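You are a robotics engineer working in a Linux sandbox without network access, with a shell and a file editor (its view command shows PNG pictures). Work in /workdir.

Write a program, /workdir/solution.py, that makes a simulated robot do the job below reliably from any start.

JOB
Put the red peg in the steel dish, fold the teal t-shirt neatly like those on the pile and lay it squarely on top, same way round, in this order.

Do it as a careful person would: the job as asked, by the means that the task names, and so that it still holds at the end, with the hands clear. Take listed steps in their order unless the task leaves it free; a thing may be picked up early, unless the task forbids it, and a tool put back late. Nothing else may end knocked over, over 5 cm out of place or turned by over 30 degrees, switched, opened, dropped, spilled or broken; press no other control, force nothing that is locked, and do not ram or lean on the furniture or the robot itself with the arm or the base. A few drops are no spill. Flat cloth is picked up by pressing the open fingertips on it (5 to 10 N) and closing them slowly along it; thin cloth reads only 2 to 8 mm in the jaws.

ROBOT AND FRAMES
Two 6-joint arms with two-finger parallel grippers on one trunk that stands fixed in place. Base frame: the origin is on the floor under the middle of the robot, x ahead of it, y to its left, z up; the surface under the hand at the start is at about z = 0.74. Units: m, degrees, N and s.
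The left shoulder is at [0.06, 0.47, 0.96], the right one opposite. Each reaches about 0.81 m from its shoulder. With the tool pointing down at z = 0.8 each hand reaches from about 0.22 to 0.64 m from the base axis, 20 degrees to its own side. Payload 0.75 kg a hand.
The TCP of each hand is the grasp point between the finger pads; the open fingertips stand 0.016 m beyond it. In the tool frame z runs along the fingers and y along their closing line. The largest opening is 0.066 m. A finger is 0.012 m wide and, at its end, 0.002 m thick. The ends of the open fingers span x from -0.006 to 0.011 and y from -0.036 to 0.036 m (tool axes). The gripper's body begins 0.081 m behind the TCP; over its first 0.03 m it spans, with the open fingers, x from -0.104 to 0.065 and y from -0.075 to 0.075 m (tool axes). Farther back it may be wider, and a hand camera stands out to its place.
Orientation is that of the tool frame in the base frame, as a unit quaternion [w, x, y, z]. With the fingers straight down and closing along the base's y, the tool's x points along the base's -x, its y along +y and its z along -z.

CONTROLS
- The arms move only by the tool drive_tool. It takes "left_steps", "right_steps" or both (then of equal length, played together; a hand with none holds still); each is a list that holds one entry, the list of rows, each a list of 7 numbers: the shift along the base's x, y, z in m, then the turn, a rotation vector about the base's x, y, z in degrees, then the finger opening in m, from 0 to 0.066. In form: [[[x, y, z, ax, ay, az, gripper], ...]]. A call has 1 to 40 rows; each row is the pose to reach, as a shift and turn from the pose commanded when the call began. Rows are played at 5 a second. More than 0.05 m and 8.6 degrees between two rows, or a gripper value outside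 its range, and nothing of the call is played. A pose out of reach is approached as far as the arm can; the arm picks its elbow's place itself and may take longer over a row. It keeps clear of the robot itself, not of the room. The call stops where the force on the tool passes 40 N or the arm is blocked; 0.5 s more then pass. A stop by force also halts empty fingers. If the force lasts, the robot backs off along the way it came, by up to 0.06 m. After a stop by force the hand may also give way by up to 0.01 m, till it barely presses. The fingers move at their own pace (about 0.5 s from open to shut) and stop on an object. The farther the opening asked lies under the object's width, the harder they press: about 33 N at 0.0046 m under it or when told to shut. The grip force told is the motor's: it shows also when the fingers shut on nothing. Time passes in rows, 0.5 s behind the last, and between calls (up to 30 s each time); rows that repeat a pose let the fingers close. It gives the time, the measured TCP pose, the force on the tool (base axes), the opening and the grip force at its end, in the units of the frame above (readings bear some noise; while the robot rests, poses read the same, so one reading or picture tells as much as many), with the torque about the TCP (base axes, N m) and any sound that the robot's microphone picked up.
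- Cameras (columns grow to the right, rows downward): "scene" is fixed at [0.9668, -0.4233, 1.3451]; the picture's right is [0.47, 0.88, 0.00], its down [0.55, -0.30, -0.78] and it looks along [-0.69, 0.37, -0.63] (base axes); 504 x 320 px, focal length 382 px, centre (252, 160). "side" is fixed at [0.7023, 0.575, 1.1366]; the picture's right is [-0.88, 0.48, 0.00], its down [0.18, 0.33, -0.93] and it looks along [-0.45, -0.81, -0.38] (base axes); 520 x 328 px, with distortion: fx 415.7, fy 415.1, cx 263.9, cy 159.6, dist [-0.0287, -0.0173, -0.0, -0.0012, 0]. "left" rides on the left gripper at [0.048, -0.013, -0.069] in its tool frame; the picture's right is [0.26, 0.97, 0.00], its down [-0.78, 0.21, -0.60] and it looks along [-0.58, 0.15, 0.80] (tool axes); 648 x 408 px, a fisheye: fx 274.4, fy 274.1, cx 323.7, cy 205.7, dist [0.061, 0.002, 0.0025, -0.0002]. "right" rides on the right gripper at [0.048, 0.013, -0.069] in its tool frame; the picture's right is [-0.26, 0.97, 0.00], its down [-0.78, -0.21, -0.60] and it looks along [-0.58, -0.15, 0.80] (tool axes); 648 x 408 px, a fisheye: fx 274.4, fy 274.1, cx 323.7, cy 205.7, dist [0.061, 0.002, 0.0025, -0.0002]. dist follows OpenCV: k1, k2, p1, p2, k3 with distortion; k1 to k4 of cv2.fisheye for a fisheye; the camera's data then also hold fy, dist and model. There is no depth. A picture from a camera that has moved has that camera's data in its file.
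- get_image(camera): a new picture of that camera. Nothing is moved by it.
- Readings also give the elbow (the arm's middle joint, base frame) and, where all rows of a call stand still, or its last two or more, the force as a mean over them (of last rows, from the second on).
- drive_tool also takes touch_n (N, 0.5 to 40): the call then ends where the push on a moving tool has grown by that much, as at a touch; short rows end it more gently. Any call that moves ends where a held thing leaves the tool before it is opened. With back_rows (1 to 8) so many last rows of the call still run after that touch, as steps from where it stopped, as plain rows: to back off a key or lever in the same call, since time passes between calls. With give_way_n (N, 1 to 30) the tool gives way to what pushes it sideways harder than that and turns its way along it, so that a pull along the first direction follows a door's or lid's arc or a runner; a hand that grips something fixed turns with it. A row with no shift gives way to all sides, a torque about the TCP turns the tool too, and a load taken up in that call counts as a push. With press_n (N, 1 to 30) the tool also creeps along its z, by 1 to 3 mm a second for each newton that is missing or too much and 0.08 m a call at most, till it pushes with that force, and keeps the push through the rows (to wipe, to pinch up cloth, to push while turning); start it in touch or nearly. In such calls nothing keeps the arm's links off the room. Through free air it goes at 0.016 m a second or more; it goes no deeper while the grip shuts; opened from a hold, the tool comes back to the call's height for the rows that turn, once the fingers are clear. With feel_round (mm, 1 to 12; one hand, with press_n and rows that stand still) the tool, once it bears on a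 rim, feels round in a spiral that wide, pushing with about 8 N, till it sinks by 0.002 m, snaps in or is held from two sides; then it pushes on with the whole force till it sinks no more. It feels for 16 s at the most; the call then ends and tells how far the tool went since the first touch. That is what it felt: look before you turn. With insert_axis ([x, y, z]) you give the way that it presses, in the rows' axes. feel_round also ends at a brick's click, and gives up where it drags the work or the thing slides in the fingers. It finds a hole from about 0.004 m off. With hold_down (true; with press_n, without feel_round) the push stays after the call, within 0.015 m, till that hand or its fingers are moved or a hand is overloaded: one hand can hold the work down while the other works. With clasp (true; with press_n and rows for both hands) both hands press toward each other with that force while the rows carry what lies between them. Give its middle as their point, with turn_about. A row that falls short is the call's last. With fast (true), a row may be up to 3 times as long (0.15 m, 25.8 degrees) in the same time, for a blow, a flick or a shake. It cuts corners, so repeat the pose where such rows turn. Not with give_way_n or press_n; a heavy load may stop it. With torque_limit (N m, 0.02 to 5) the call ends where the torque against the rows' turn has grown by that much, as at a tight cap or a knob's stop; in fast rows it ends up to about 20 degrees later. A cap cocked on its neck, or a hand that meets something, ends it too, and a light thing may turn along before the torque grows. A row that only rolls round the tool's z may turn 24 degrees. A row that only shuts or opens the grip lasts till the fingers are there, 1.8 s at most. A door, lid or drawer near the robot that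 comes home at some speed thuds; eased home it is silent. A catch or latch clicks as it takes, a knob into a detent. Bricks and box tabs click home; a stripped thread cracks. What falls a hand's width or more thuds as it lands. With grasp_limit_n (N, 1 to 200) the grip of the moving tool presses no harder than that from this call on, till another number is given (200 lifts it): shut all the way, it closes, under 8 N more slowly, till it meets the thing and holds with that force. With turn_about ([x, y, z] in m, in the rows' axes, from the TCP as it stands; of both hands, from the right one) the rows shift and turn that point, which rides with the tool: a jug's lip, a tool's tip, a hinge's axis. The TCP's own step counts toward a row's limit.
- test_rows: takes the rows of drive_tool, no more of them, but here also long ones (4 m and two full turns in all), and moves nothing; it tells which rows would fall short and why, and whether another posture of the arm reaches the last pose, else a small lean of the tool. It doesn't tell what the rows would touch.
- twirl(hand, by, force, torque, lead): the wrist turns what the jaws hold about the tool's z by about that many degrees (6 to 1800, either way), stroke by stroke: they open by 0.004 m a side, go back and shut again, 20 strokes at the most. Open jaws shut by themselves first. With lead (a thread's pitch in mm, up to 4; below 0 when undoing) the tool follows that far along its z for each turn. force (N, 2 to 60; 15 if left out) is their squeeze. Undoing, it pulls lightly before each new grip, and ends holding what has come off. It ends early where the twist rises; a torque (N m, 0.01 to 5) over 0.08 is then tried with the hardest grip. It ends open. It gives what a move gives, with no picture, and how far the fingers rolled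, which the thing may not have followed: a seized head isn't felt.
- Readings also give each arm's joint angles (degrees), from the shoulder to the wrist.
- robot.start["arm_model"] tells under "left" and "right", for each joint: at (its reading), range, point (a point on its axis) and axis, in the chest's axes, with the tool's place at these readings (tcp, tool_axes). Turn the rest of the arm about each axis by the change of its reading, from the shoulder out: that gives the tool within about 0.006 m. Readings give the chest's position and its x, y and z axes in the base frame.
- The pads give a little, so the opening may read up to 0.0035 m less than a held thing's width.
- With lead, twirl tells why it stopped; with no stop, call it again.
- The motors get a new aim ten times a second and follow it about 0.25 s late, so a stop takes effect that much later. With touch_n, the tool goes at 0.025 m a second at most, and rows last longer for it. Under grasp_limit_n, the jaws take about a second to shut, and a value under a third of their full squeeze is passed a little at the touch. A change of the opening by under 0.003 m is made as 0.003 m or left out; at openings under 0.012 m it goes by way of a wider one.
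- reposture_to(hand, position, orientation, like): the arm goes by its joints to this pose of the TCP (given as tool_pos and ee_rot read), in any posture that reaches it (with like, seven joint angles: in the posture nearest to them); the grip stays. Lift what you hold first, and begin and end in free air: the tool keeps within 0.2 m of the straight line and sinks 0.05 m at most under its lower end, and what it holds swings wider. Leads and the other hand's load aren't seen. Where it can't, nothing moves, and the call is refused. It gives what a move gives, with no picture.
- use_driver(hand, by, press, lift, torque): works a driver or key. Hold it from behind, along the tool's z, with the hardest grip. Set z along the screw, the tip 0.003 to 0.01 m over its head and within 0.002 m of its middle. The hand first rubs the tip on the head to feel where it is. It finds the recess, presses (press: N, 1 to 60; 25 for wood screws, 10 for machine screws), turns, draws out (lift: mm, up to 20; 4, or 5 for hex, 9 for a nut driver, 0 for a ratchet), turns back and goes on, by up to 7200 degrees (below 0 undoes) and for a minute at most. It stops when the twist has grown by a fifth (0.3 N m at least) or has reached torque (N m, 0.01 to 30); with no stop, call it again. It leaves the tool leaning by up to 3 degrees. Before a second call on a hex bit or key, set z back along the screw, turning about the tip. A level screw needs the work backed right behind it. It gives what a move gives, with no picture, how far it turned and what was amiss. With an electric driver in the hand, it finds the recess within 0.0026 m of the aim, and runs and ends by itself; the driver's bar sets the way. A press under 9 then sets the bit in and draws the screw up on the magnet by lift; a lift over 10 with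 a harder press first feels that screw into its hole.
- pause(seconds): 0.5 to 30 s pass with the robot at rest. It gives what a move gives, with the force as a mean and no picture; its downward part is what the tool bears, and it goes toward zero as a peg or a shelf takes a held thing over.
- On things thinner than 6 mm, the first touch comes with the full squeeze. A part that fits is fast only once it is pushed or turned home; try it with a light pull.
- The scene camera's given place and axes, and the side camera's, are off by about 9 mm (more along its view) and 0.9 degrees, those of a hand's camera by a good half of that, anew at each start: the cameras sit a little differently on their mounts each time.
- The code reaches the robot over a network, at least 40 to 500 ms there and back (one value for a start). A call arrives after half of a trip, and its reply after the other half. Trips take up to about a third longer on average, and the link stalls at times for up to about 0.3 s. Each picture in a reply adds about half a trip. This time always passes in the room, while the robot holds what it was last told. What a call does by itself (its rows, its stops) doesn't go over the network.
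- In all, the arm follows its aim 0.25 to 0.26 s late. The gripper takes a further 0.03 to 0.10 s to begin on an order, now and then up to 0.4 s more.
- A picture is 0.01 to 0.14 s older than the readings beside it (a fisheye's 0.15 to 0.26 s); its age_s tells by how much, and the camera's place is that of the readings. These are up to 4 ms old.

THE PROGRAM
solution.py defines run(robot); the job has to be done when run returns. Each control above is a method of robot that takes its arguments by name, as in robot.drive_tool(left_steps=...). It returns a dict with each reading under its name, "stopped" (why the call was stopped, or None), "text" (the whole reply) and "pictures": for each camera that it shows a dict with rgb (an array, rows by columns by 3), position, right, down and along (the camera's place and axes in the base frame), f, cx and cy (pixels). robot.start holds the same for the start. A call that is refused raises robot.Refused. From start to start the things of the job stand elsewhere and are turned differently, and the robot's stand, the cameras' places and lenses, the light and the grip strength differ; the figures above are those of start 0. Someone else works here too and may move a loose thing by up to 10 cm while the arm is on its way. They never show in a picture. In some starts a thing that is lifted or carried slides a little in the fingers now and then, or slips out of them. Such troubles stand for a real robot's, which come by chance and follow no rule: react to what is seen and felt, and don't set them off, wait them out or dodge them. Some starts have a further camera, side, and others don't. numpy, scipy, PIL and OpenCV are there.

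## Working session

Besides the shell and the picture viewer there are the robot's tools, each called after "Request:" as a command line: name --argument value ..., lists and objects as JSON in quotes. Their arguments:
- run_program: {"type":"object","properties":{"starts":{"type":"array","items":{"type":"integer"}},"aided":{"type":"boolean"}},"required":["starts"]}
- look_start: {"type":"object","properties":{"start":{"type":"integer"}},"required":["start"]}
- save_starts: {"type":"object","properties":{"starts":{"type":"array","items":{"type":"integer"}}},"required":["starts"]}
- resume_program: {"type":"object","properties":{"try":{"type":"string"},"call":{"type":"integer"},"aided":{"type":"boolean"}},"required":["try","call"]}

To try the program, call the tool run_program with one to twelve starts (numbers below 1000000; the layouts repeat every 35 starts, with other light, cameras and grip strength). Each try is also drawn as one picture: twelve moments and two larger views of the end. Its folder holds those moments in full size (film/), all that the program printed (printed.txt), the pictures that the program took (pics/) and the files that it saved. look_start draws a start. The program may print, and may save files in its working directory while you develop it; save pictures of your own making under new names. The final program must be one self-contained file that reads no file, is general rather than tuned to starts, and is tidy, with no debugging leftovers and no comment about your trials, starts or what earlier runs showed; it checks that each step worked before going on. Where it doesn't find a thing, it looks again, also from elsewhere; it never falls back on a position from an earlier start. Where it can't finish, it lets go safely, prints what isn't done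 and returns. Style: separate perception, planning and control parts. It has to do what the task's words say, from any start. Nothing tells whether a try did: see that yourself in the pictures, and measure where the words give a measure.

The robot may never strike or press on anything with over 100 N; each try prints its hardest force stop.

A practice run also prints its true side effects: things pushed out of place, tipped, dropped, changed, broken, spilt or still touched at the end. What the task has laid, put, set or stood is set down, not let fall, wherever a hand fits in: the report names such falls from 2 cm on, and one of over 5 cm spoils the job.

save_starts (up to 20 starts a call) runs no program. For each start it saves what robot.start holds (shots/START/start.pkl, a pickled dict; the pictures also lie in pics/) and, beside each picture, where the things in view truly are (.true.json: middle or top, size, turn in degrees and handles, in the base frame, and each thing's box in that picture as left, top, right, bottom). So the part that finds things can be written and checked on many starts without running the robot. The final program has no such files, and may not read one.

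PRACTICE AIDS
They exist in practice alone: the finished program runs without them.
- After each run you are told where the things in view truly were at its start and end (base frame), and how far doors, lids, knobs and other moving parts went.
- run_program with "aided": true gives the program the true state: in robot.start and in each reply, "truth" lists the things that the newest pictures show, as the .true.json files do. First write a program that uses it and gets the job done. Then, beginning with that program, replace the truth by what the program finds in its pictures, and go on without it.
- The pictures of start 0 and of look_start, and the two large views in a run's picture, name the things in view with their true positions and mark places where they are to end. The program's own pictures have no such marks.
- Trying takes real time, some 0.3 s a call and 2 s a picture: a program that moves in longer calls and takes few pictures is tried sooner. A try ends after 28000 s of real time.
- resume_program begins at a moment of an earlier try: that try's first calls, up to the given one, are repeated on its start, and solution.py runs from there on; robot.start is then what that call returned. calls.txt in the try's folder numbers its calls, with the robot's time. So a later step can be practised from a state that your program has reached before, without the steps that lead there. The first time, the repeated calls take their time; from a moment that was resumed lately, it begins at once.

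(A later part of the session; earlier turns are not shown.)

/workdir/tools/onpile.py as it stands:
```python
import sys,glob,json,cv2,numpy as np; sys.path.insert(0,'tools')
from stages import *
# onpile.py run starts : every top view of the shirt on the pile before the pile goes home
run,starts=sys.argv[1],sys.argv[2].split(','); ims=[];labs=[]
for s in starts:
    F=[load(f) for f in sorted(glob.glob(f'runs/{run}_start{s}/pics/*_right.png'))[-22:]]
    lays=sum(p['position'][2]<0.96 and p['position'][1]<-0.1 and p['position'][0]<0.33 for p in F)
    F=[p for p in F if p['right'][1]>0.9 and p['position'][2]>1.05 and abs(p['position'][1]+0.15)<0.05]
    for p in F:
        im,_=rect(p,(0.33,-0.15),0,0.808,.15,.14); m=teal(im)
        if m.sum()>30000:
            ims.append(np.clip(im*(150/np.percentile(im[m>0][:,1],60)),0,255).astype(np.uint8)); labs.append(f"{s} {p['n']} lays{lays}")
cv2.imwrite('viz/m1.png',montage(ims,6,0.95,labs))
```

Request:
run_program --starts '[104,107,108,109,110,113,122,125,128,134,135,136]'

```text
start 104: the program ran to its end; ended at 390 s after 210 calls; force stops 0; side effects: none; picture: runs/033_start104/film.png
truly, at the start (base frame, m): red peg middle [0.463, -0.172, 0.748], turned -5.0 degrees; tee dish top [0.51, -0.35, 0.744], turned -90.0 degrees; teal t-shirt middle [0.463, 0.118, 0.742], its own corners (two of the hem, then the upper outer ends) [[0.239, -0.059, 0.742], [0.224, 0.274, 0.742], [0.566, 0.376, 0.743], [0.589, -0.129, 0.743]], the middle of its top edge [0.666, 0.127, 0.742], 100% lying open; steel dish middle [0.51, -0.35, 0.754], turned -90.0 degrees; folded orange t-shirt middle [0.294, -0.402, 0.792], turned -93.0 degrees; red peg box middle [0.38, -0.605, 0.755], turned -3.0 degrees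; folded yellow t-shirt middle [0.304, -0.406, 0.771], turned -92.0 degrees; folded red t-shirt middle [0.298, -0.402, 0.75], turned -94.0 degrees; purple whitener bottle middle [0.48, -0.71, 0.775], turned -90.0 degrees; green starch box middle [0.37, -0.7, 0.756], turned 1.0 degrees; yellow laundry soap middle [0.245, -0.605, 0.755], turned 3.0 degrees; blue detergent bar middle [0.24, -0.7, 0.753], turned -2.0 degrees; leaflet middle [0.714, -0.81, 0.873], turned -90.0 degrees
truly, at the end (base frame, m): red peg middle [0.507, -0.35, 0.752], turned -88.0 degrees; tee dish top [0.51, -0.35, 0.744], turned -90.0 degrees; teal t-shirt middle [0.303, -0.396, 0.814], its own corners (two of the hem, then the upper outer ends) [[0.404, -0.368, 0.807], [0.377, -0.479, 0.811], [0.365, -0.356, 0.816], [0.34, -0.469, 0.812]], the middle of its top edge [0.421, -0.404, 0.803], 28% lying open; steel dish middle [0.51, -0.35, 0.754], turned -90.0 degrees; folded orange t-shirt middle [0.307, -0.396, 0.792], turned -95.0 degrees; folded yellow t-shirt middle [0.317, -0.4, 0.771], turned -94.0 degrees; folded red t-shirt middle [0.313, -0.401, 0.75], turned -95.0 degrees; green key cap middle [0.32, 0.485, 0.75], turned 180.0 degrees; silver key cap middle [0.245, 0.485, 0.75], turned 180.0 degrees; red peg box middle [0.38, -0.605, 0.755], turned -3.0 degrees; silver key cap middle [0.32, 0.54, 0.75], turned -180.0 degrees; black display block middle [0.415, 0.54, 0.746], turned -90.0 degrees; silver key cap middle [0.245, 0.54, 0.75], turned -180.0 degrees; purple whitener bottle middle [0.48, -0.71, 0.775], turned -90.0 degrees; silver key cap middle [0.32, 0.595, 0.75], turned 180.0 degrees; yellow laundry soap middle [0.245, -0.605, 0.755], turned 3.0 degrees
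truly, parts that move: brown carton left wall turns from 90 (shut) to 0 (open) degrees: 2 at the start, 2 to 2 on the way, 2 at the end; brown carton left bottom flap turns from 90 (shut) to 0 (open) degrees: 0 at the start, 0 to 0 on the way, 0 at the end
Done.

start 107: the program ran to its end; ended at 389 s after 201 calls; force stops 0; side effects: none; picture: runs/033_start107/film.png
truly, at the start (base frame, m): red peg middle [0.306, -0.18, 0.748], turned 37.0 degrees; tee dish top [0.56, -0.35, 0.744], turned -90.0 degrees; teal t-shirt middle [0.471, 0.111, 0.742], its own corners (two of the hem, then the upper outer ends) [[0.265, -0.086, 0.742], [0.219, 0.243, 0.742], [0.55, 0.377, 0.743], [0.62, -0.123, 0.743]], the middle of its top edge [0.672, 0.139, 0.742], 100% lying open; folded orange t-shirt middle [0.347, -0.411, 0.792], turned -90.0 degrees; folded yellow t-shirt middle [0.36, -0.412, 0.771], turned -89.0 degrees; folded red t-shirt middle [0.351, -0.409, 0.75], turned -91.0 degrees; steel dish middle [0.56, -0.35, 0.754], turned -90.0 degrees
truly, at the end (base frame, m): red peg middle [0.553, -0.349, 0.752], turned -91.0 degrees; tee dish top [0.56, -0.35, 0.744], turned -90.0 degrees; teal t-shirt middle [0.332, -0.408, 0.814], its own corners (two of the hem, then the upper outer ends) [[0.423, -0.369, 0.807], [0.431, -0.453, 0.807], [0.368, -0.346, 0.817], [0.378, -0.485, 0.814]], the middle of its top edge [0.45, -0.406, 0.804], 26% lying open; steel dish middle [0.56, -0.35, 0.754], turned -90.0 degrees; folded orange t-shirt middle [0.349, -0.409, 0.792], turned -92.0 degrees; folded yellow t-shirt middle [0.359, -0.411, 0.771], turned -91.0 degrees; folded red t-shirt middle [0.356, -0.411, 0.75], turned -92.0 degrees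; green key cap middle [0.37, 0.485, 0.75], turned 180.0 degrees; silver key cap middle [0.295, 0.485, 0.75], turned 180.0 degrees; red peg box middle [0.43, -0.605, 0.755], turned -3.0 degrees; silver key cap middle [0.37, 0.54, 0.75], turned 180.0 degrees; silver key cap middle [0.295, 0.54, 0.75], turned 180.0 degrees; black display block middle [0.465, 0.54, 0.746], turned -90.0 degrees; purple whitener bottle middle [0.53, -0.71, 0.775], turned -90.0 degrees; red key cap middle [0.295, 0.595, 0.75], turned 180.0 degrees; yellow laundry soap middle [0.295, -0.605, 0.755], turned 3.0 degrees
truly, parts that move: brown carton left wall turns from 90 (shut) to 0 (open) degrees: 2 at the start, 2 to 2 on the way, 2 at the end; brown carton left bottom flap turns from 90 (shut) to 0 (open) degrees: 0 at the start, 0 to 0 on the way, 0 at the end
Done.

start 108: the program ran to its end; ended at 353 s after 202 calls; force stops 0; side effects: none; picture: runs/033_start108/film.png
truly, at the start (base frame, m): red peg middle [0.437, -0.193, 0.748], turned 38.0 degrees; tee dish top [0.56, -0.35, 0.744], turned -90.0 degrees; teal t-shirt middle [0.517, 0.13, 0.742], its own corners (two of the hem, then the upper outer ends) [[0.31, -0.066, 0.742], [0.265, 0.264, 0.742], [0.597, 0.395, 0.743], [0.665, -0.105, 0.743]], the middle of its top edge [0.718, 0.157, 0.742], 100% lying open; folded orange t-shirt middle [0.342, -0.423, 0.792], turned -88.0 degrees; folded yellow t-shirt middle [0.355, -0.423, 0.771], turned -87.0 degrees; folded red t-shirt middle [0.347, -0.419, 0.75], turned -90.0 degrees; steel dish middle [0.56, -0.35, 0.754], turned -90.0 degrees
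truly, at the end (base frame, m): red peg middle [0.553, -0.35, 0.752], turned -87.0 degrees; tee dish top [0.556, -0.351, 0.744], turned -90.0 degrees; teal t-shirt middle [0.336, -0.425, 0.814], its own corners (two of the hem, then the upper outer ends) [[0.425, -0.381, 0.807], [0.433, -0.478, 0.806], [0.38, -0.38, 0.816], [0.395, -0.476, 0.819]], the middle of its top edge [0.457, -0.434, 0.804], 28% lying open; steel dish middle [0.556, -0.351, 0.754], turned -90.0 degrees; folded orange t-shirt middle [0.346, -0.424, 0.792], turned -89.0 degrees; folded yellow t-shirt middle [0.36, -0.422, 0.771], turned -88.0 degrees; folded red t-shirt middle [0.356, -0.423, 0.75], turned -89.0 degrees; green key cap middle [0.37, 0.485, 0.75], turned 180.0 degrees; silver key cap middle [0.295, 0.485, 0.75], turned 180.0 degrees; red peg box middle [0.43, -0.605, 0.755], turned -3.0 degrees; silver key cap middle [0.37, 0.54, 0.75], turned -180.0 degrees; black display block middle [0.465, 0.54, 0.746], turned -90.0 degrees; purple whitener bottle middle [0.53, -0.71, 0.775], turned -90.0 degrees; yellow laundry soap middle [0.295, -0.605, 0.755], turned 3.0 degrees; green starch box middle [0.42, -0.7, 0.756], turned 1.0 degrees
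truly, parts that move: brown carton left wall turns from 90 (shut) to 0 (open) degrees: 2 at the start, 2 to 2 on the way, 2 at the end; brown carton left bottom flap turns from 90 (shut) to 0 (open) degrees: 0 at the start, 0 to 0 on the way, 0 at the end; brown carton left top flap turns from 90 (shut) to 0 (open) degrees: 0 at the start, 0 to 0 on the way, 0 at the end
Done.

start 109: the program ran to its end; ended at 416 s after 231 calls; force stops 1, the hardest at 40 N; side effects: none; picture: runs/033_start109/film.png
truly, at the start (base frame, m): red peg middle [0.341, -0.177, 0.748], turned 46.0 degrees; tee dish top [0.51, -0.35, 0.744], turned -90.0 degrees; teal t-shirt middle [0.431, 0.15, 0.742], its own corners (two of the hem, then the upper outer ends) [[0.219, -0.041, 0.742], [0.183, 0.29, 0.742], [0.518, 0.413, 0.743], [0.573, -0.089, 0.743]], the middle of its top edge [0.633, 0.172, 0.742], 100% lying open; steel dish middle [0.51, -0.35, 0.754], turned -90.0 degrees; folded orange t-shirt middle [0.294, -0.401, 0.792], turned -92.0 degrees; red peg box middle [0.38, -0.605, 0.755], turned -3.0 degrees; folded yellow t-shirt middle [0.305, -0.403, 0.771], turned -91.0 degrees; folded red t-shirt middle [0.298, -0.4, 0.75], turned -93.0 degrees; purple whitener bottle middle [0.48, -0.71, 0.775], turned -90.0 degrees; green starch box middle [0.37, -0.7, 0.756], turned 1.0 degrees; yellow laundry soap middle [0.245, -0.605, 0.755], turned 3.0 degrees; blue detergent bar middle [0.24, -0.7, 0.753], turned -2.0 degrees; leaflet middle [0.714, -0.81, 0.873], turned -90.0 degrees
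truly, at the end (base frame, m): red peg middle [0.505, -0.35, 0.752], turned -88.0 degrees; tee dish top [0.51, -0.35, 0.744], turned -90.0 degrees; teal t-shirt middle [0.308, -0.392, 0.814], its own corners (two of the hem, then the upper outer ends) [[0.404, -0.335, 0.807], [0.394, -0.461, 0.808], [0.364, -0.362, 0.813], [0.367, -0.452, 0.816]], the middle of its top edge [0.425, -0.403, 0.8], 29% lying open; steel dish middle [0.51, -0.35, 0.754], turned -90.0 degrees; folded orange t-shirt middle [0.308, -0.397, 0.792], turned -94.0 degrees; folded yellow t-shirt middle [0.318, -0.4, 0.771], turned -93.0 degrees; folded red t-shirt middle [0.314, -0.4, 0.75], turned -94.0 degrees; green key cap middle [0.32, 0.485, 0.75], turned 180.0 degrees; silver key cap middle [0.245, 0.485, 0.75], turned 180.0 degrees; red peg box middle [0.38, -0.605, 0.755], turned -3.0 degrees; silver key cap middle [0.32, 0.54, 0.75], turned -180.0 degrees; black display block middle [0.415, 0.54, 0.746], turned -90.0 degrees; silver key cap middle [0.245, 0.54, 0.75], turned -180.0 degrees; purple whitener bottle middle [0.48, -0.71, 0.775], turned -90.0 degrees; yellow laundry soap middle [0.245, -0.605, 0.755], turned 3.0 degrees; green starch box middle [0.37, -0.7, 0.756], turned 1.0 degrees
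truly, parts that move: brown carton left wall turns from 90 (shut) to 0 (open) degrees: 2 at the start, 2 to 2 on the way, 2 at the end; brown carton left bottom flap turns from 90 (shut) to 0 (open) degrees: 0 at the start, 0 to 0 on the way, 0 at the end
Done.

start 110: the program ran to its end; ended at 341 s after 201 calls; force stops 0; side effects: none; picture: runs/033_start110/film.png
truly, at the start (base frame, m): red peg middle [0.348, -0.059, 0.748], turned -24.0 degrees; tee dish top [0.51, -0.3, 0.744], turned -90.0 degrees; teal t-shirt middle [0.462, 0.195, 0.742], its own corners (two of the hem, then the upper outer ends) [[0.244, 0.011, 0.742], [0.218, 0.343, 0.742], [0.557, 0.456, 0.743], [0.596, -0.047, 0.743]], the middle of its top edge [0.664, 0.211, 0.742], 100% lying open; folded orange t-shirt middle [0.299, -0.359, 0.792], turned -96.0 degrees; folded yellow t-shirt middle [0.309, -0.365, 0.771], turned -95.0 degrees; folded red t-shirt middle [0.303, -0.361, 0.75], turned -97.0 degrees; steel dish middle [0.51, -0.3, 0.754], turned -90.0 degrees
truly, at the end (base frame, m): red peg middle [0.504, -0.297, 0.752], turned -89.0 degrees; tee dish top [0.509, -0.301, 0.744], turned -90.0 degrees; teal t-shirt middle [0.293, -0.352, 0.816], its own corners (two of the hem, then the upper outer ends) [[0.387, -0.32, 0.806], [0.358, -0.376, 0.806], [0.334, -0.295, 0.821], [0.346, -0.425, 0.812]], the middle of its top edge [0.417, -0.37, 0.804], 26% lying open; steel dish middle [0.509, -0.301, 0.754], turned -90.0 degrees; folded orange t-shirt middle [0.309, -0.361, 0.792], turned -98.0 degrees; folded yellow t-shirt middle [0.319, -0.368, 0.771], turned -97.0 degrees; folded red t-shirt middle [0.315, -0.368, 0.75], turned -98.0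 degrees; red peg box middle [0.38, -0.555, 0.755], turned -3.0 degrees; green key cap middle [0.32, 0.535, 0.75], turned 180.0 degrees; silver key cap middle [0.245, 0.535, 0.75], turned 180.0 degrees; purple whitener bottle middle [0.48, -0.66, 0.775], turned -90.0 degrees; yellow laundry soap middle [0.245, -0.555, 0.755], turned 3.0 degrees; silver key cap middle [0.32, 0.59, 0.75], turned 180.0 degrees; green starch box middle [0.37, -0.65, 0.756], turned 1.0 degrees; black display block middle [0.415, 0.59, 0.746], turned -90.0 degrees; silver key cap middle [0.245, 0.59, 0.75], turned 180.0 degrees
truly, parts that move: brown carton left wall turns from 90 (shut) to 0 (open) degrees: 2 at the start, 2 to 2 on the way, 2 at the end; brown carton left bottom flap turns from 90 (shut) to 0 (open) degrees: 0 at the start, 0 to 0 on the way, 0 at the end; brown carton left top flap turns from 90 (shut) to 0 (open) degrees: 0 at the start, 0 to 0 on the way, 0 at the end
Done.

start 113: the program ran to its end; ended at 328 s after 201 calls; force stops 0; side effects: none; picture: runs/033_start113/film.png
truly, at the start (base frame, m): red peg middle [0.49, -0.211, 0.748], turned -106.0 degrees; tee dish top [0.56, -0.35, 0.744], turned -90.0 degrees; teal t-shirt middle [0.498, 0.147, 0.742], its own corners (two of the hem, then the upper outer ends) [[0.321, -0.077, 0.742], [0.23, 0.243, 0.742], [0.539, 0.421, 0.743], [0.677, -0.065, 0.743]], the middle of its top edge [0.693, 0.202, 0.742], 100% lying open; folded orange t-shirt middle [0.344, -0.417, 0.792], turned -94.0 degrees; steel dish middle [0.56, -0.35, 0.754], turned -90.0 degrees; folded yellow t-shirt middle [0.354, -0.422, 0.771], turned -93.0 degrees; folded red t-shirt middle [0.348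, -0.418, 0.75], turned -95.0 degrees; red peg box middle [0.43, -0.605, 0.755], turned -3.0 degrees; yellow laundry soap middle [0.295, -0.605, 0.755], turned 3.0 degrees
truly, at the end (base frame, m): red peg middle [0.555, -0.347, 0.752], turned 88.0 degrees; tee dish top [0.56, -0.35, 0.744], turned -90.0 degrees; teal t-shirt middle [0.335, -0.419, 0.816], its own corners (two of the hem, then the upper outer ends) [[0.429, -0.376, 0.806], [0.41, -0.468, 0.806], [0.393, -0.365, 0.819], [0.375, -0.481, 0.813]], the middle of its top edge [0.459, -0.436, 0.801], 26% lying open; steel dish middle [0.56, -0.35, 0.754], turned -90.0 degrees; folded orange t-shirt middle [0.343, -0.417, 0.792], turned -96.0 degrees; folded yellow t-shirt middle [0.353, -0.422, 0.771], turned -95.0 degrees; folded red t-shirt middle [0.35, -0.421, 0.75], turned -96.0 degrees; green key cap middle [0.37, 0.485, 0.75], turned 180.0 degrees; red peg box middle [0.43, -0.605, 0.755], turned -3.0 degrees; black display block middle [0.465, 0.54, 0.746], turned -90.0 degrees; purple whitener bottle middle [0.53, -0.71, 0.775], turned -90.0 degrees; yellow laundry soap middle [0.295, -0.605, 0.755], turned 3.0 degrees; green starch box middle [0.42, -0.7, 0.756], turned 1.0 degrees
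truly, parts that move: brown carton left wall turns from 90 (shut) to 0 (open) degrees: 2 at the start, 2 to 2 on the way, 2 at the end; brown carton left bottom flap turns from 90 (shut) to 0 (open) degrees: 0 at the start, 0 to 0 on the way, 0 at the end
Done.

start 122: the program ran to its end; ended at 378 s after 210 calls; force stops 0; side effects: none; picture: runs/033_start122/film.png
truly, at the start (base frame, m): red peg middle [0.3, -0.123, 0.748], turned -127.0 degrees; tee dish top [0.51, -0.35, 0.744], turned -90.0 degrees; teal t-shirt middle [0.45, 0.072, 0.743], its own corners (two of the hem, then the upper outer ends) [[0.248, -0.124, 0.743], [0.199, 0.206, 0.743], [0.53, 0.336, 0.743], [0.595, -0.163, 0.743]], the middle of its top edge [0.651, 0.098, 0.742], 100% lying open; folded orange t-shirt middle [0.304, -0.406, 0.792], turned -88.0 degrees; folded yellow t-shirt middle [0.317, -0.405, 0.771], turned -87.0 degrees; folded red t-shirt middle [0.31, -0.402, 0.75], turned -89.0 degrees; steel dish middle [0.51, -0.35, 0.754], turned -90.0 degrees
truly, at the end (base frame, m): red peg middle [0.505, -0.359, 0.752], turned 94.0 degrees; tee dish top [0.509, -0.35, 0.744], turned -90.0 degrees; teal t-shirt middle [0.328, -0.402, 0.814], its own corners (two of the hem, then the upper outer ends) [[0.423, -0.378, 0.808], [0.422, -0.435, 0.808], [0.377, -0.342, 0.824], [0.376, -0.458, 0.812]], the middle of its top edge [0.442, -0.399, 0.804], 26% lying open; steel dish middle [0.509, -0.35, 0.754], turned -90.0 degrees; folded orange t-shirt middle [0.332, -0.404, 0.792], turned -90.0 degrees; folded yellow t-shirt middle [0.343, -0.404, 0.771], turned -90.0 degrees; folded red t-shirt middle [0.338, -0.404, 0.75], turned -90.0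 degrees; green key cap middle [0.32, 0.485, 0.75], turned 180.0 degrees; red peg box middle [0.38, -0.605, 0.755], turned -3.0 degrees; silver key cap middle [0.32, 0.54, 0.75], turned 180.0 degrees; black display block middle [0.415, 0.54, 0.746], turned -90.0 degrees; purple whitener bottle middle [0.48, -0.71, 0.775], turned -90.0 degrees; yellow laundry soap middle [0.245, -0.605, 0.755], turned 3.0 degrees; silver key cap middle [0.32, 0.595, 0.75], turned 180.0 degrees; green starch box middle [0.37, -0.7, 0.756], turned 1.0 degrees
truly, parts that move: brown carton left wall turns from 90 (shut) to 0 (open) degrees: 2 at the start, 2 to 2 on the way, 2 at the end; brown carton left bottom flap turns from 90 (shut) to 0 (open) degrees: 0 at the start, 0 to 0 on the way, 0 at the end
Done.

start 125: the program ran to its end; ended at 483 s after 262 calls; force stops 1, the hardest at 40 N; side effects: none; picture: runs/033_start125/film.png
truly, at the start (base frame, m): red peg middle [0.462, -0.203, 0.748], turned 0.0 degrees; tee dish top [0.56, -0.35, 0.744], turned -90.0 degrees; teal t-shirt middle [0.508, 0.145, 0.742], its own corners (two of the hem, then the upper outer ends) [[0.289, -0.038, 0.742], [0.265, 0.294, 0.742], [0.604, 0.406, 0.743], [0.641, -0.098, 0.743]], the middle of its top edge [0.71, 0.16, 0.742], 100% lying open; folded orange t-shirt middle [0.352, -0.348, 0.792], turned -97.0 degrees; folded yellow t-shirt middle [0.361, -0.356, 0.771], turned -96.0 degrees; folded red t-shirt middle [0.356, -0.352, 0.75], turned -98.0 degrees; steel dish middle [0.56, -0.35, 0.754], turned -90.0 degrees; red peg box middle [0.43, -0.605, 0.755], turned -3.0 degrees; yellow laundry soap middle [0.295, -0.605, 0.755], turned 3.0 degrees
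truly, at the end (base frame, m): red peg middle [0.556, -0.353, 0.752], turned -91.0 degrees; tee dish top [0.561, -0.354, 0.744], turned -90.0 degrees; teal t-shirt middle [0.382, -0.361, 0.816], its own corners (two of the hem, then the upper outer ends) [[0.515, -0.331, 0.803], [0.457, -0.433, 0.807], [0.431, -0.314, 0.824], [0.46, -0.416, 0.805]], the middle of its top edge [0.479, -0.403, 0.804], 26% lying open; folded orange t-shirt middle [0.384, -0.359, 0.792], turned -105.0 degrees; folded yellow t-shirt middle [0.394, -0.36, 0.771], turned -97.0 degrees; folded red t-shirt middle [0.391, -0.359, 0.75], turned -97.0 degrees; silver key cap middle [0.295, 0.485, 0.75], turned 180.0 degrees; green key cap middle [0.37, 0.485, 0.75], turned 180.0 degrees; steel dish middle [0.561, -0.354, 0.754], turned -90.0 degrees; silver key cap middle [0.295, 0.54, 0.75], turned -180.0 degrees; silver key cap middle [0.37, 0.54, 0.75], turned -180.0 degrees; red peg box middle [0.43, -0.605, 0.755], turned -3.0 degrees; yellow laundry soap middle [0.295, -0.605, 0.755], turned 3.0 degrees; black display block middle [0.465, 0.54, 0.746], turned -90.0 degrees; red key cap middle [0.295, 0.595, 0.75], turned 180.0 degrees; silver key cap middle [0.37, 0.595, 0.75], turned 180.0 degrees
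truly, parts that move: brown carton left wall turns from 90 (shut) to 0 (open) degrees: 2 at the start, 2 to 2 on the way, 2 at the end; brown carton left bottom flap turns from 90 (shut) to 0 (open) degrees: 0 at the start, 0 to 0 on the way, 0 at the end
Stopped: the pile does not slide back.
Not done: lay the t-shirt squarely on the pile; put the pile back in its place.

start 128: the program ran to its end; ended at 341 s after 198 calls; force stops 0; side effects: none; picture: runs/033_start128/film.png
truly, at the start (base frame, m): red peg middle [0.225, -0.143, 0.748], turned -67.0 degrees; tee dish top [0.51, -0.3, 0.744], turned -90.0 degrees; teal t-shirt middle [0.454, 0.187, 0.742], its own corners (two of the hem, then the upper outer ends) [[0.27, -0.031, 0.742], [0.189, 0.292, 0.742], [0.504, 0.46, 0.743], [0.627, -0.029, 0.743]], the middle of its top edge [0.651, 0.237, 0.742], 100% lying open; folded orange t-shirt middle [0.307, -0.367, 0.792], turned -91.0 degrees; folded yellow t-shirt middle [0.318, -0.369, 0.771], turned -90.0 degrees; steel dish middle [0.51, -0.3, 0.754], turned -90.0 degrees; folded red t-shirt middle [0.311, -0.366, 0.75], turned -93.0 degrees; red peg box middle [0.38, -0.555, 0.755], turned -3.0 degrees; green key cap middle [0.32, 0.535, 0.75], turned 180.0 degrees
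truly, at the end (base frame, m): red peg middle [0.503, -0.295, 0.752], turned 87.0 degrees; tee dish top [0.51, -0.3, 0.744], turned -90.0 degrees; teal t-shirt middle [0.31, -0.369, 0.815], its own corners (two of the hem, then the upper outer ends) [[0.406, -0.325, 0.806], [0.392, -0.438, 0.806], [0.364, -0.319, 0.82], [0.38, -0.425, 0.811]], the middle of its top edge [0.432, -0.374, 0.802], 28% lying open; steel dish middle [0.51, -0.3, 0.754], turned -90.0 degrees; folded orange t-shirt middle [0.314, -0.37, 0.792], turned -95.0 degrees; folded yellow t-shirt middle [0.325, -0.375, 0.771], turned -94.0 degrees; folded red t-shirt middle [0.32, -0.374, 0.75], turned -95.0 degrees; red peg box middle [0.38, -0.555, 0.755], turned -3.0 degrees; purple whitener bottle middle [0.48, -0.66, 0.775], turned -90.0 degrees; yellow laundry soap middle [0.245, -0.555, 0.755], turned 3.0 degrees; green starch box middle [0.37, -0.65, 0.756], turned 1.0 degrees
truly, parts that move: brown carton left wall turns from 90 (shut) to 0 (open) degrees: 2 at the start, 2 to 2 on the way, 2 at the end; brown carton left bottom flap turns from 90 (shut) to 0 (open) degrees: 0 at the start, 0 to 0 on the way, 0 at the end; brown carton left top flap turns from 90 (shut) to 0 (open) degrees: 0 at the start, 0 to 0 on the way, 0 at the end
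Done.

start 134: the program ran to its end; ended at 323 s after 194 calls; force stops 0; side effects: none; picture: runs/033_start134/film.png
truly, at the start (base frame, m): red peg middle [0.345, -0.155, 0.748], turned 178.0 degrees; tee dish top [0.56, -0.35, 0.744], turned -90.0 degrees; teal t-shirt middle [0.486, 0.114, 0.742], its own corners (two of the hem, then the upper outer ends) [[0.292, -0.095, 0.742], [0.226, 0.232, 0.742], [0.549, 0.384, 0.743], [0.648, -0.111, 0.743]], the middle of its top edge [0.685, 0.154, 0.742], 100% lying open; folded orange t-shirt middle [0.352, -0.445, 0.792], turned -90.0 degrees; folded yellow t-shirt middle [0.365, -0.446, 0.771], turned -89.0 degrees; folded red t-shirt middle [0.356, -0.442, 0.75], turned -91.0 degrees; steel dish middle [0.56, -0.35, 0.754], turned -90.0 degrees
truly, at the end (base frame, m): red peg middle [0.553, -0.348, 0.752], turned 90.0 degrees; tee dish top [0.559, -0.351, 0.744], turned -90.0 degrees; teal t-shirt middle [0.346, -0.447, 0.813], its own corners (two of the hem, then the upper outer ends) [[0.428, -0.397, 0.807], [0.44, -0.521, 0.807], [0.413, -0.4, 0.816], [0.392, -0.505, 0.812]], the middle of its top edge [0.464, -0.435, 0.804], 29% lying open; steel dish middle [0.559, -0.351, 0.754], turned -90.0 degrees; folded orange t-shirt middle [0.357, -0.445, 0.792], turned -92.0 degrees; folded yellow t-shirt middle [0.369, -0.447, 0.771], turned -92.0 degrees; folded red t-shirt middle [0.365, -0.447, 0.75], turned -92.0 degrees; silver key cap middle [0.295, 0.485, 0.75], turned 180.0 degrees; green key cap middle [0.37, 0.485, 0.75], turned 180.0 degrees; red peg box middle [0.43, -0.605, 0.755], turned -3.0 degrees; silver key cap middle [0.295, 0.54, 0.75], turned 180.0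 degrees; silver key cap middle [0.37, 0.54, 0.75], turned 180.0 degrees; black display block middle [0.465, 0.54, 0.746], turned -90.0 degrees; purple whitener bottle middle [0.53, -0.71, 0.775], turned -90.0 degrees; yellow laundry soap middle [0.295, -0.605, 0.755], turned 3.0 degrees; red key cap middle [0.295, 0.595, 0.75], turned 180.0 degrees
truly, parts that move: brown carton left wall turns from 90 (shut) to 0 (open) degrees: 2 at the start, 2 to 2 on the way, 2 at the end; brown carton left bottom flap turns from 90 (shut) to 0 (open) degrees: 0 at the start, 0 to 0 on the way, 0 at the end; brown carton left top flap turns from 90 (shut) to 0 (open) degrees: 0 at the start, 0 to 0 on the way, 0 at the end
Done.

start 135: the program ran to its end; ended at 366 s after 193 calls; force stops 0; side effects: none; picture: runs/033_start135/film.png
truly, at the start (base frame, m): red peg middle [0.389, -0.111, 0.748], turned -7.0 degrees; tee dish top [0.56, -0.3, 0.744], turned -90.0 degrees; teal t-shirt middle [0.453, 0.127, 0.742], its own corners (two of the hem, then the upper outer ends) [[0.246, -0.069, 0.742], [0.202, 0.261, 0.742], [0.534, 0.392, 0.743], [0.6, -0.108, 0.743]], the middle of its top edge [0.654, 0.153, 0.742], 100% lying open; folded orange t-shirt middle [0.349, -0.401, 0.792], turned -85.0 degrees; steel dish middle [0.56, -0.3, 0.754], turned -90.0 degrees; folded yellow t-shirt middle [0.362, -0.397, 0.771], turned -84.0 degrees; folded red t-shirt middle [0.356, -0.394, 0.75], turned -86.0 degrees
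truly, at the end (base frame, m): red peg middle [0.555, -0.299, 0.752], turned -87.0 degrees; tee dish top [0.559, -0.301, 0.744], turned -90.0 degrees; teal t-shirt middle [0.344, -0.403, 0.815], its own corners (two of the hem, then the upper outer ends) [[0.439, -0.367, 0.807], [0.445, -0.425, 0.807], [0.384, -0.347, 0.82], [0.375, -0.476, 0.811]], the middle of its top edge [0.458, -0.403, 0.804], 25% lying open; steel dish middle [0.559, -0.301, 0.754], turned -90.0 degrees; folded orange t-shirt middle [0.355, -0.398, 0.792], turned -86.0 degrees; folded yellow t-shirt middle [0.368, -0.394, 0.771], turned -86.0 degrees; folded red t-shirt middle [0.364, -0.394, 0.75], turned -86.0 degrees; red peg box middle [0.43, -0.555, 0.755], turned -3.0 degrees; green key cap middle [0.37, 0.535, 0.75], turned 180.0 degrees; silver key cap middle [0.295, 0.535, 0.75], turned 180.0 degrees; purple whitener bottle middle [0.53, -0.66, 0.775], turned -90.0 degrees; silver key cap middle [0.37, 0.59, 0.75], turned 180.0 degrees; silver key cap middle [0.295, 0.59, 0.75], turned 180.0 degrees; yellow laundry soap middle [0.295, -0.56, 0.755], turned 0.0 degrees; green starch box middle [0.42, -0.65, 0.756], turned 1.0 degrees; black display block middle [0.465, 0.59, 0.746], turned -90.0 degrees
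truly, parts that move: brown carton left wall turns from 90 (shut) to 0 (open) degrees: 2 at the start, 2 to 2 on the way, 2 at the end; brown carton left bottom flap turns from 90 (shut) to 0 (open) degrees: 0 at the start, 0 to 0 on the way, 0 at the end; brown carton left top flap turns from 90 (shut) to 0 (open) degrees: 0 at the start, 0 to 0 on the way, 0 at the end
Done.

start 136: the program ran to its end; ended at 323 s after 202 calls; force stops 0; side effects: none; picture: runs/033_start136/film.png
truly, at the start (base frame, m): red peg middle [0.446, -0.184, 0.748], turned -12.0 degrees; tee dish top [0.56, -0.35, 0.744], turned -90.0 degrees; teal t-shirt middle [0.504, 0.151, 0.742], its own corners (two of the hem, then the upper outer ends) [[0.306, -0.054, 0.742], [0.247, 0.274, 0.742], [0.57, 0.418, 0.742], [0.662, -0.077, 0.743]], the middle of its top edge [0.704, 0.187, 0.742], 100% lying open; folded orange t-shirt middle [0.343, -0.404, 0.792], turned -90.0 degrees; folded yellow t-shirt middle [0.356, -0.405, 0.771], turned -89.0 degrees; steel dish middle [0.56, -0.35, 0.754], turned -90.0 degrees; folded red t-shirt middle [0.348, -0.402, 0.75], turned -92.0 degrees; red peg box middle [0.43, -0.605, 0.755], turned -3.0 degrees; yellow laundry soap middle [0.295, -0.605, 0.755], turned 3.0 degrees
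truly, at the end (base frame, m): red peg middle [0.555, -0.347, 0.752], turned -94.0 degrees; tee dish top [0.56, -0.35, 0.744], turned -90.0 degrees; teal t-shirt middle [0.33, -0.406, 0.815], its own corners (two of the hem, then the upper outer ends) [[0.414, -0.396, 0.807], [0.379, -0.5, 0.81], [0.397, -0.359, 0.821], [0.367, -0.476, 0.811]], the middle of its top edge [0.456, -0.406, 0.804], 28% lying open; steel dish middle [0.56, -0.35, 0.754], turned -90.0 degrees; folded orange t-shirt middle [0.342, -0.398, 0.792], turned -94.0 degrees; folded yellow t-shirt middle [0.352, -0.403, 0.771], turned -93.0 degrees; folded red t-shirt middle [0.348, -0.403, 0.75], turned -93.0 degrees; silver key cap middle [0.295, 0.485, 0.75], turned 180.0 degrees; green key cap middle [0.37, 0.485, 0.75], turned 180.0 degrees; red peg box middle [0.43, -0.605, 0.755], turned -3.0 degrees; silver key cap middle [0.295, 0.54, 0.75], turned 180.0 degrees; silver key cap middle [0.37, 0.54, 0.75], turned 180.0 degrees; black display block middle [0.465, 0.54, 0.746], turned -90.0 degrees; purple whitener bottle middle [0.53, -0.71, 0.775], turned -90.0 degrees; red key cap middle [0.295, 0.595, 0.75], turned 180.0 degrees; silver key cap middle [0.37, 0.595, 0.75], turned 180.0 degrees
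truly, parts that move: brown carton left wall turns from 90 (shut) to 0 (open) degrees: 2 at the start, 2 to 2 on the way, 2 at the end; brown carton left bottom flap turns from 90 (shut) to 0 (open) degrees: 0 at the start, 0 to 0 on the way, 0 at the end
Done.
```

```bash
cd /workdir && S=104,107,108,109,110,113,122,125,128,134,135,136; sed -n 1,12p tools/edges.py; python3 tools/edges.py 033 $S
```

```text
import sys,glob,json,cv2,numpy as np; sys.path.insert(0,'tools')
from geo import project; from montage import montage
# edges.py run starts : the shirt's outline against the bare pile's, from two pictures taken at nearly the same pose
run,starts=sys.argv[1],sys.argv[2].split(','); ims=[];labs=[]
def load(f):
    p=json.load(open(f[:-3]+'json')); p={k:np.array(v) if isinstance(v,list) else v for k,v in p.items()}; p['bgr']=cv2.imread(f); return p
def rect(p,c,a,z):
    S,T=np.meshgrid(np.arange(.16,-.16,-.001),np.arange(.15,-.15,-.001),indexing='ij')
    P=np.stack([c[0]+S*np.cos(a)-T*np.sin(a),c[1]+S*np.sin(a)+T*np.cos(a),np.full_like(S,z)],-1)
    uv=project(p,P.reshape(-1,3)); uv=(uv[0] if isinstance(uv,tuple) else uv).reshape(*S.shape,2).astype(np.float32)
    return cv2.remap(p['bgr'],uv[...,0],uv[...,1],cv2.INTER_LINEAR)
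def masks(im):
104 front back left right (mm beyond the pile): [13  3 -4 15] size 242 199 pile 226 188
107 front back left right (mm beyond the pile): [ 5  7 10 -4] size 238 193 pile 226 187
108 front back left right (mm beyond the pile): [10  5  6  9] size 237 199 pile 222 184
109 front back left right (mm beyond the pile): [16  2 17  7] size 241 212 pile 223 188
110 front back left right (mm beyond the pile): [  9  12   6 -15] size 239 169 pile 218 178
113 front back left right (mm beyond the pile): [19 11 -8  6] size 255 184 pile 225 186
122 front back left right (mm beyond the pile): [ 19 -13   5  -4] size 230 187 pile 224 186
125 front back left right (mm beyond the pile): [ 36 -28  25  -5] size 226 200 pile 218 180
128 front back left right (mm beyond the pile): [16  4  5  1] size 242 191 pile 222 185
134 front back left right (mm beyond the pile): [13  6 10  4] size 247 202 pile 228 188
135 front back left right (mm beyond the pile): [  6   6 -12  10] size 238 186 pile 226 188
136 front back left right (mm beyond the pile): [15  8 -5 22] size 249 203 pile 226 186
```

View /workdir/viz/m1.png

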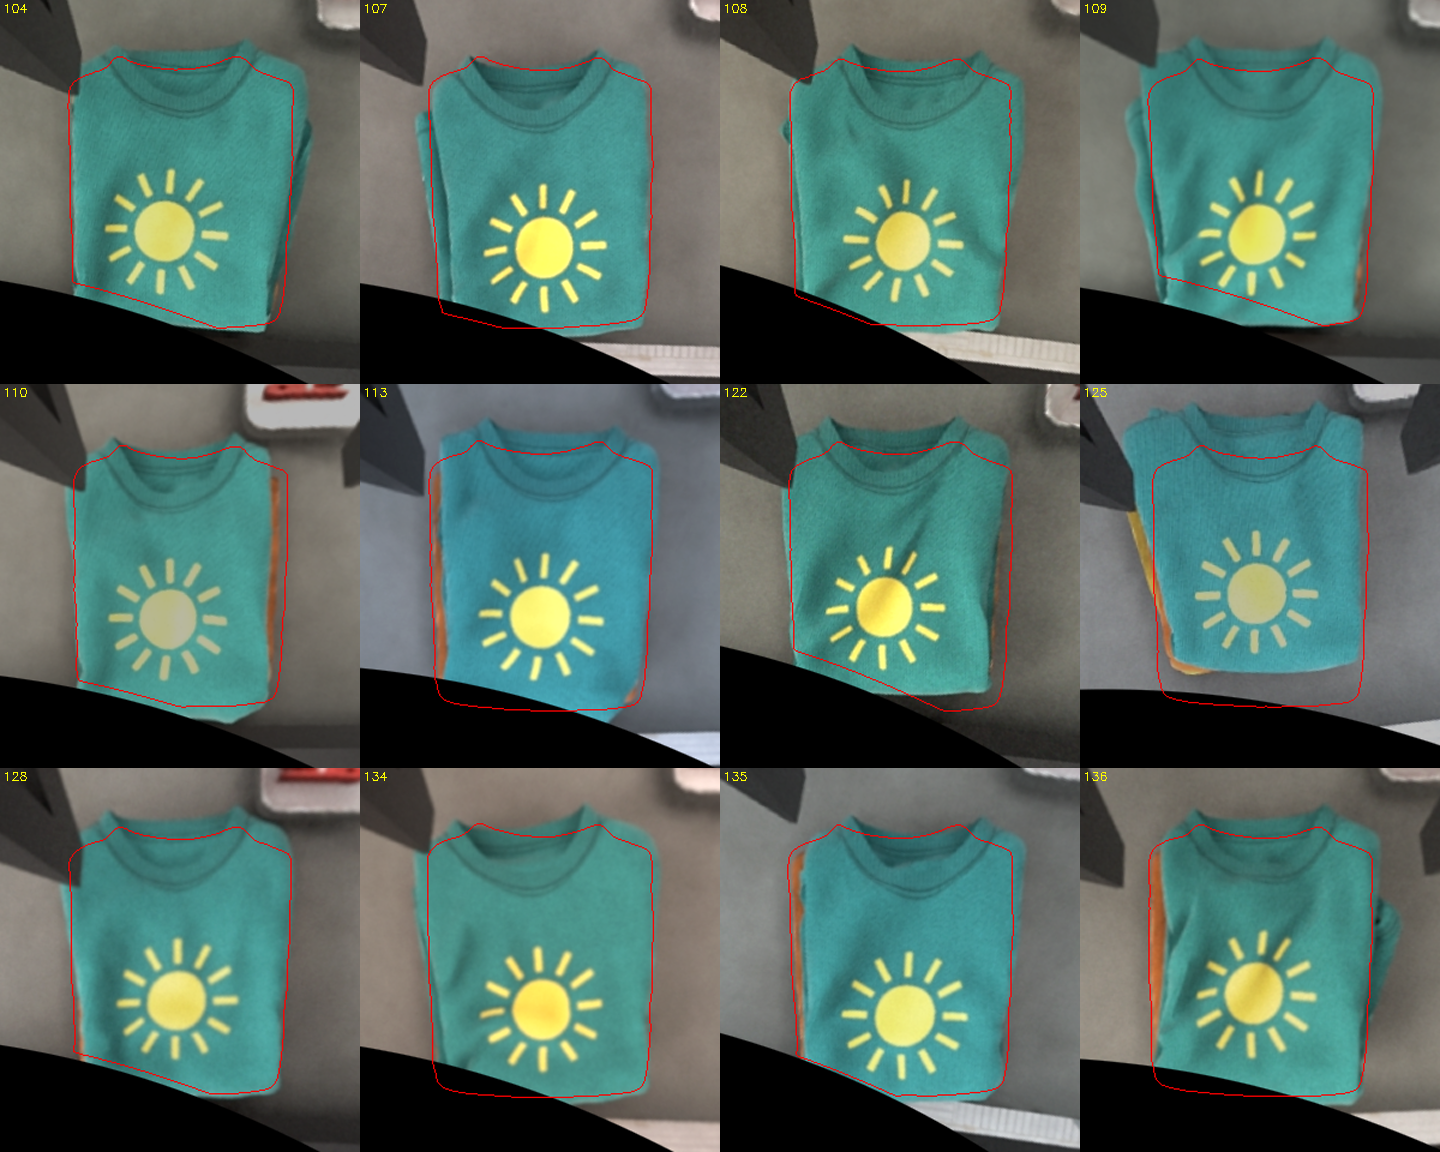

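```bash
cd /workdir && cat runs/033_start125/printed.txt; cat runs/033_start125/calls.txt | tail -100 | cut -c1-260
```

```text
Stopped: the pile does not slide back.
Not done: lay the t-shirt squarely on the pile; put the pile back in its place.
163 298.5 s drive_tool
164 299.6 s drive_tool
165 301.0 s drive_tool
166 302.9 s drive_tool
167 304.3 s drive_tool
168 306.2 s drive_tool
169 307.3 s drive_tool
170 308.7 s drive_tool
171 310.7 s drive_tool
172 312.1 s drive_tool
173 315.2 s drive_tool
174 315.4 s get_image
175 318.8 s drive_tool
176 319.0 s get_image
177 321.5 s drive_tool
178 322.6 s drive_tool
179 324.1 s drive_tool
180 326.0 s drive_tool
181 327.3 s drive_tool
182 330.5 s drive_tool
183 330.8 s get_image
184 334.0 s drive_tool
185 334.3 s get_image
186 339.2 s drive_tool
187 340.4 s drive_tool
188 341.8 s drive_tool
189 345.3 s drive_tool
190 346.7 s drive_tool
191 351.5 s drive_tool
192 354.6 s drive_tool
193 354.9 s get_image
194 358.1 s drive_tool
195 358.4 s get_image
196 361.0 s drive_tool
197 362.1 s drive_tool
198 363.4 s drive_tool
199 365.4 s drive_tool
200 366.7 s drive_tool
201 369.9 s drive_tool
202 370.2 s get_image
203 373.5 s drive_tool
204 373.7 s get_image
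205 376.2 s drive_tool
206 377.4 s drive_tool
207 378.8 s drive_tool
208 380.7 s drive_tool
209 382.0 s drive_tool
210 385.6 s drive_tool
211 385.8 s get_image
212 389.0 s drive_tool
213 389.2 s get_image
214 391.8 s drive_tool
215 396.6 s drive_tool
216 398.4 s drive_tool
217 400.2 s drive_tool
218 402.1 s drive_tool
219 404.1 s drive_tool
220 405.6 s drive_tool
221 407.0 s drive_tool
222 408.5 s drive_tool
223 409.5 s drive_tool
224 411.4 s drive_tool
225 414.6 s drive_tool
226 418.6 s drive_tool
227 420.1 s drive_tool
228 422.4 s drive_tool
229 424.1 s drive_tool
230 425.9 s drive_tool
231 426.8 s drive_tool
232 428.6 s drive_tool
233 430.1 s drive_tool
234 434.1 s drive_tool
235 434.3 s get_image
236 437.8 s drive_tool
237 439.4 s drive_tool
238 440.7 s drive_tool
239 442.2 s drive_tool
240 443.3 s drive_tool
241 445.1 s drive_tool
242 446.6 s drive_tool
243 450.2 s drive_tool
244 450.4 s get_image
245 453.8 s drive_tool
246 455.4 s drive_tool
247 456.7 s drive_tool
248 458.3 s drive_tool
249 459.2 s drive_tool
250 461.0 s drive_tool
251 462.5 s drive_tool
252 466.1 s drive_tool
253 466.3 s get_image
254 469.8 s drive_tool
255 471.4 s drive_tool
256 472.7 s drive_tool
257 474.3 s drive_tool
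258 475.2 s drive_tool
259 477.0 s drive_tool
260 478.5 s drive_tool
261 482.1 s drive_tool
262 482.4 s get_image
```

```bash
cd /workdir && python3 tools/onpile.py 033 125,136,109,113; ls runs/033_start125/pics | tail -40 | tr '\n' ' '; ls src tools
```

```text
167_left.json 167_left.png 168_right.json 168_right.png 181_right.json 181_right.png 187_right.json 187_right.png 192_right.json 192_right.png 194_right.json 194_right.png 207_right.json 207_right.png 210_right.json 210_right.png 217_right.json 217_right.png 220_right.json 220_right.png 229_right.json 229_right.png 231_right.json 231_right.png 238_right.json 238_right.png 241_right.json 241_right.png 248_right.json 248_right.png 250_right.json 250_right.png 274_right.json 274_right.png 284_right.json 284_right.png 294_right.json 294_right.png 303_right.json 303_right.png src:
00_head.py
10_see.py
11_things.py
20_plan.py
30_ctl.py
40_job.py

tools:
collartest.py
collartest2.py
corners.py
corners2.py
corners3.py
crop.py
dry.py
dryrec.py
edges.py
endfilm.py
endtab.py
final.sh
fingerfit.py
fingerfit2.py
fitcam.py
geo.py
halfgrip.py
hand.py
kin.py
lastfilm.py
lays.py
laytest.py
load.py
mk.sh
moment.py
montage.py
multi.py
necks.py
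onpile.py
perr.py
piletest2.py
pinchres.py
pushes.py
q.py
raw.py
result.py
sag.py
show.py
stages.py
strip.py
stubs.py
t_angle.py
t_cal.py
t_cal2.py
t_collar.py
t_half.py
t_peg.py
t_pile.py
t_sides.py
t_smoke.py
t_things.py
tab.py
top.py
tt.py
views.py
```

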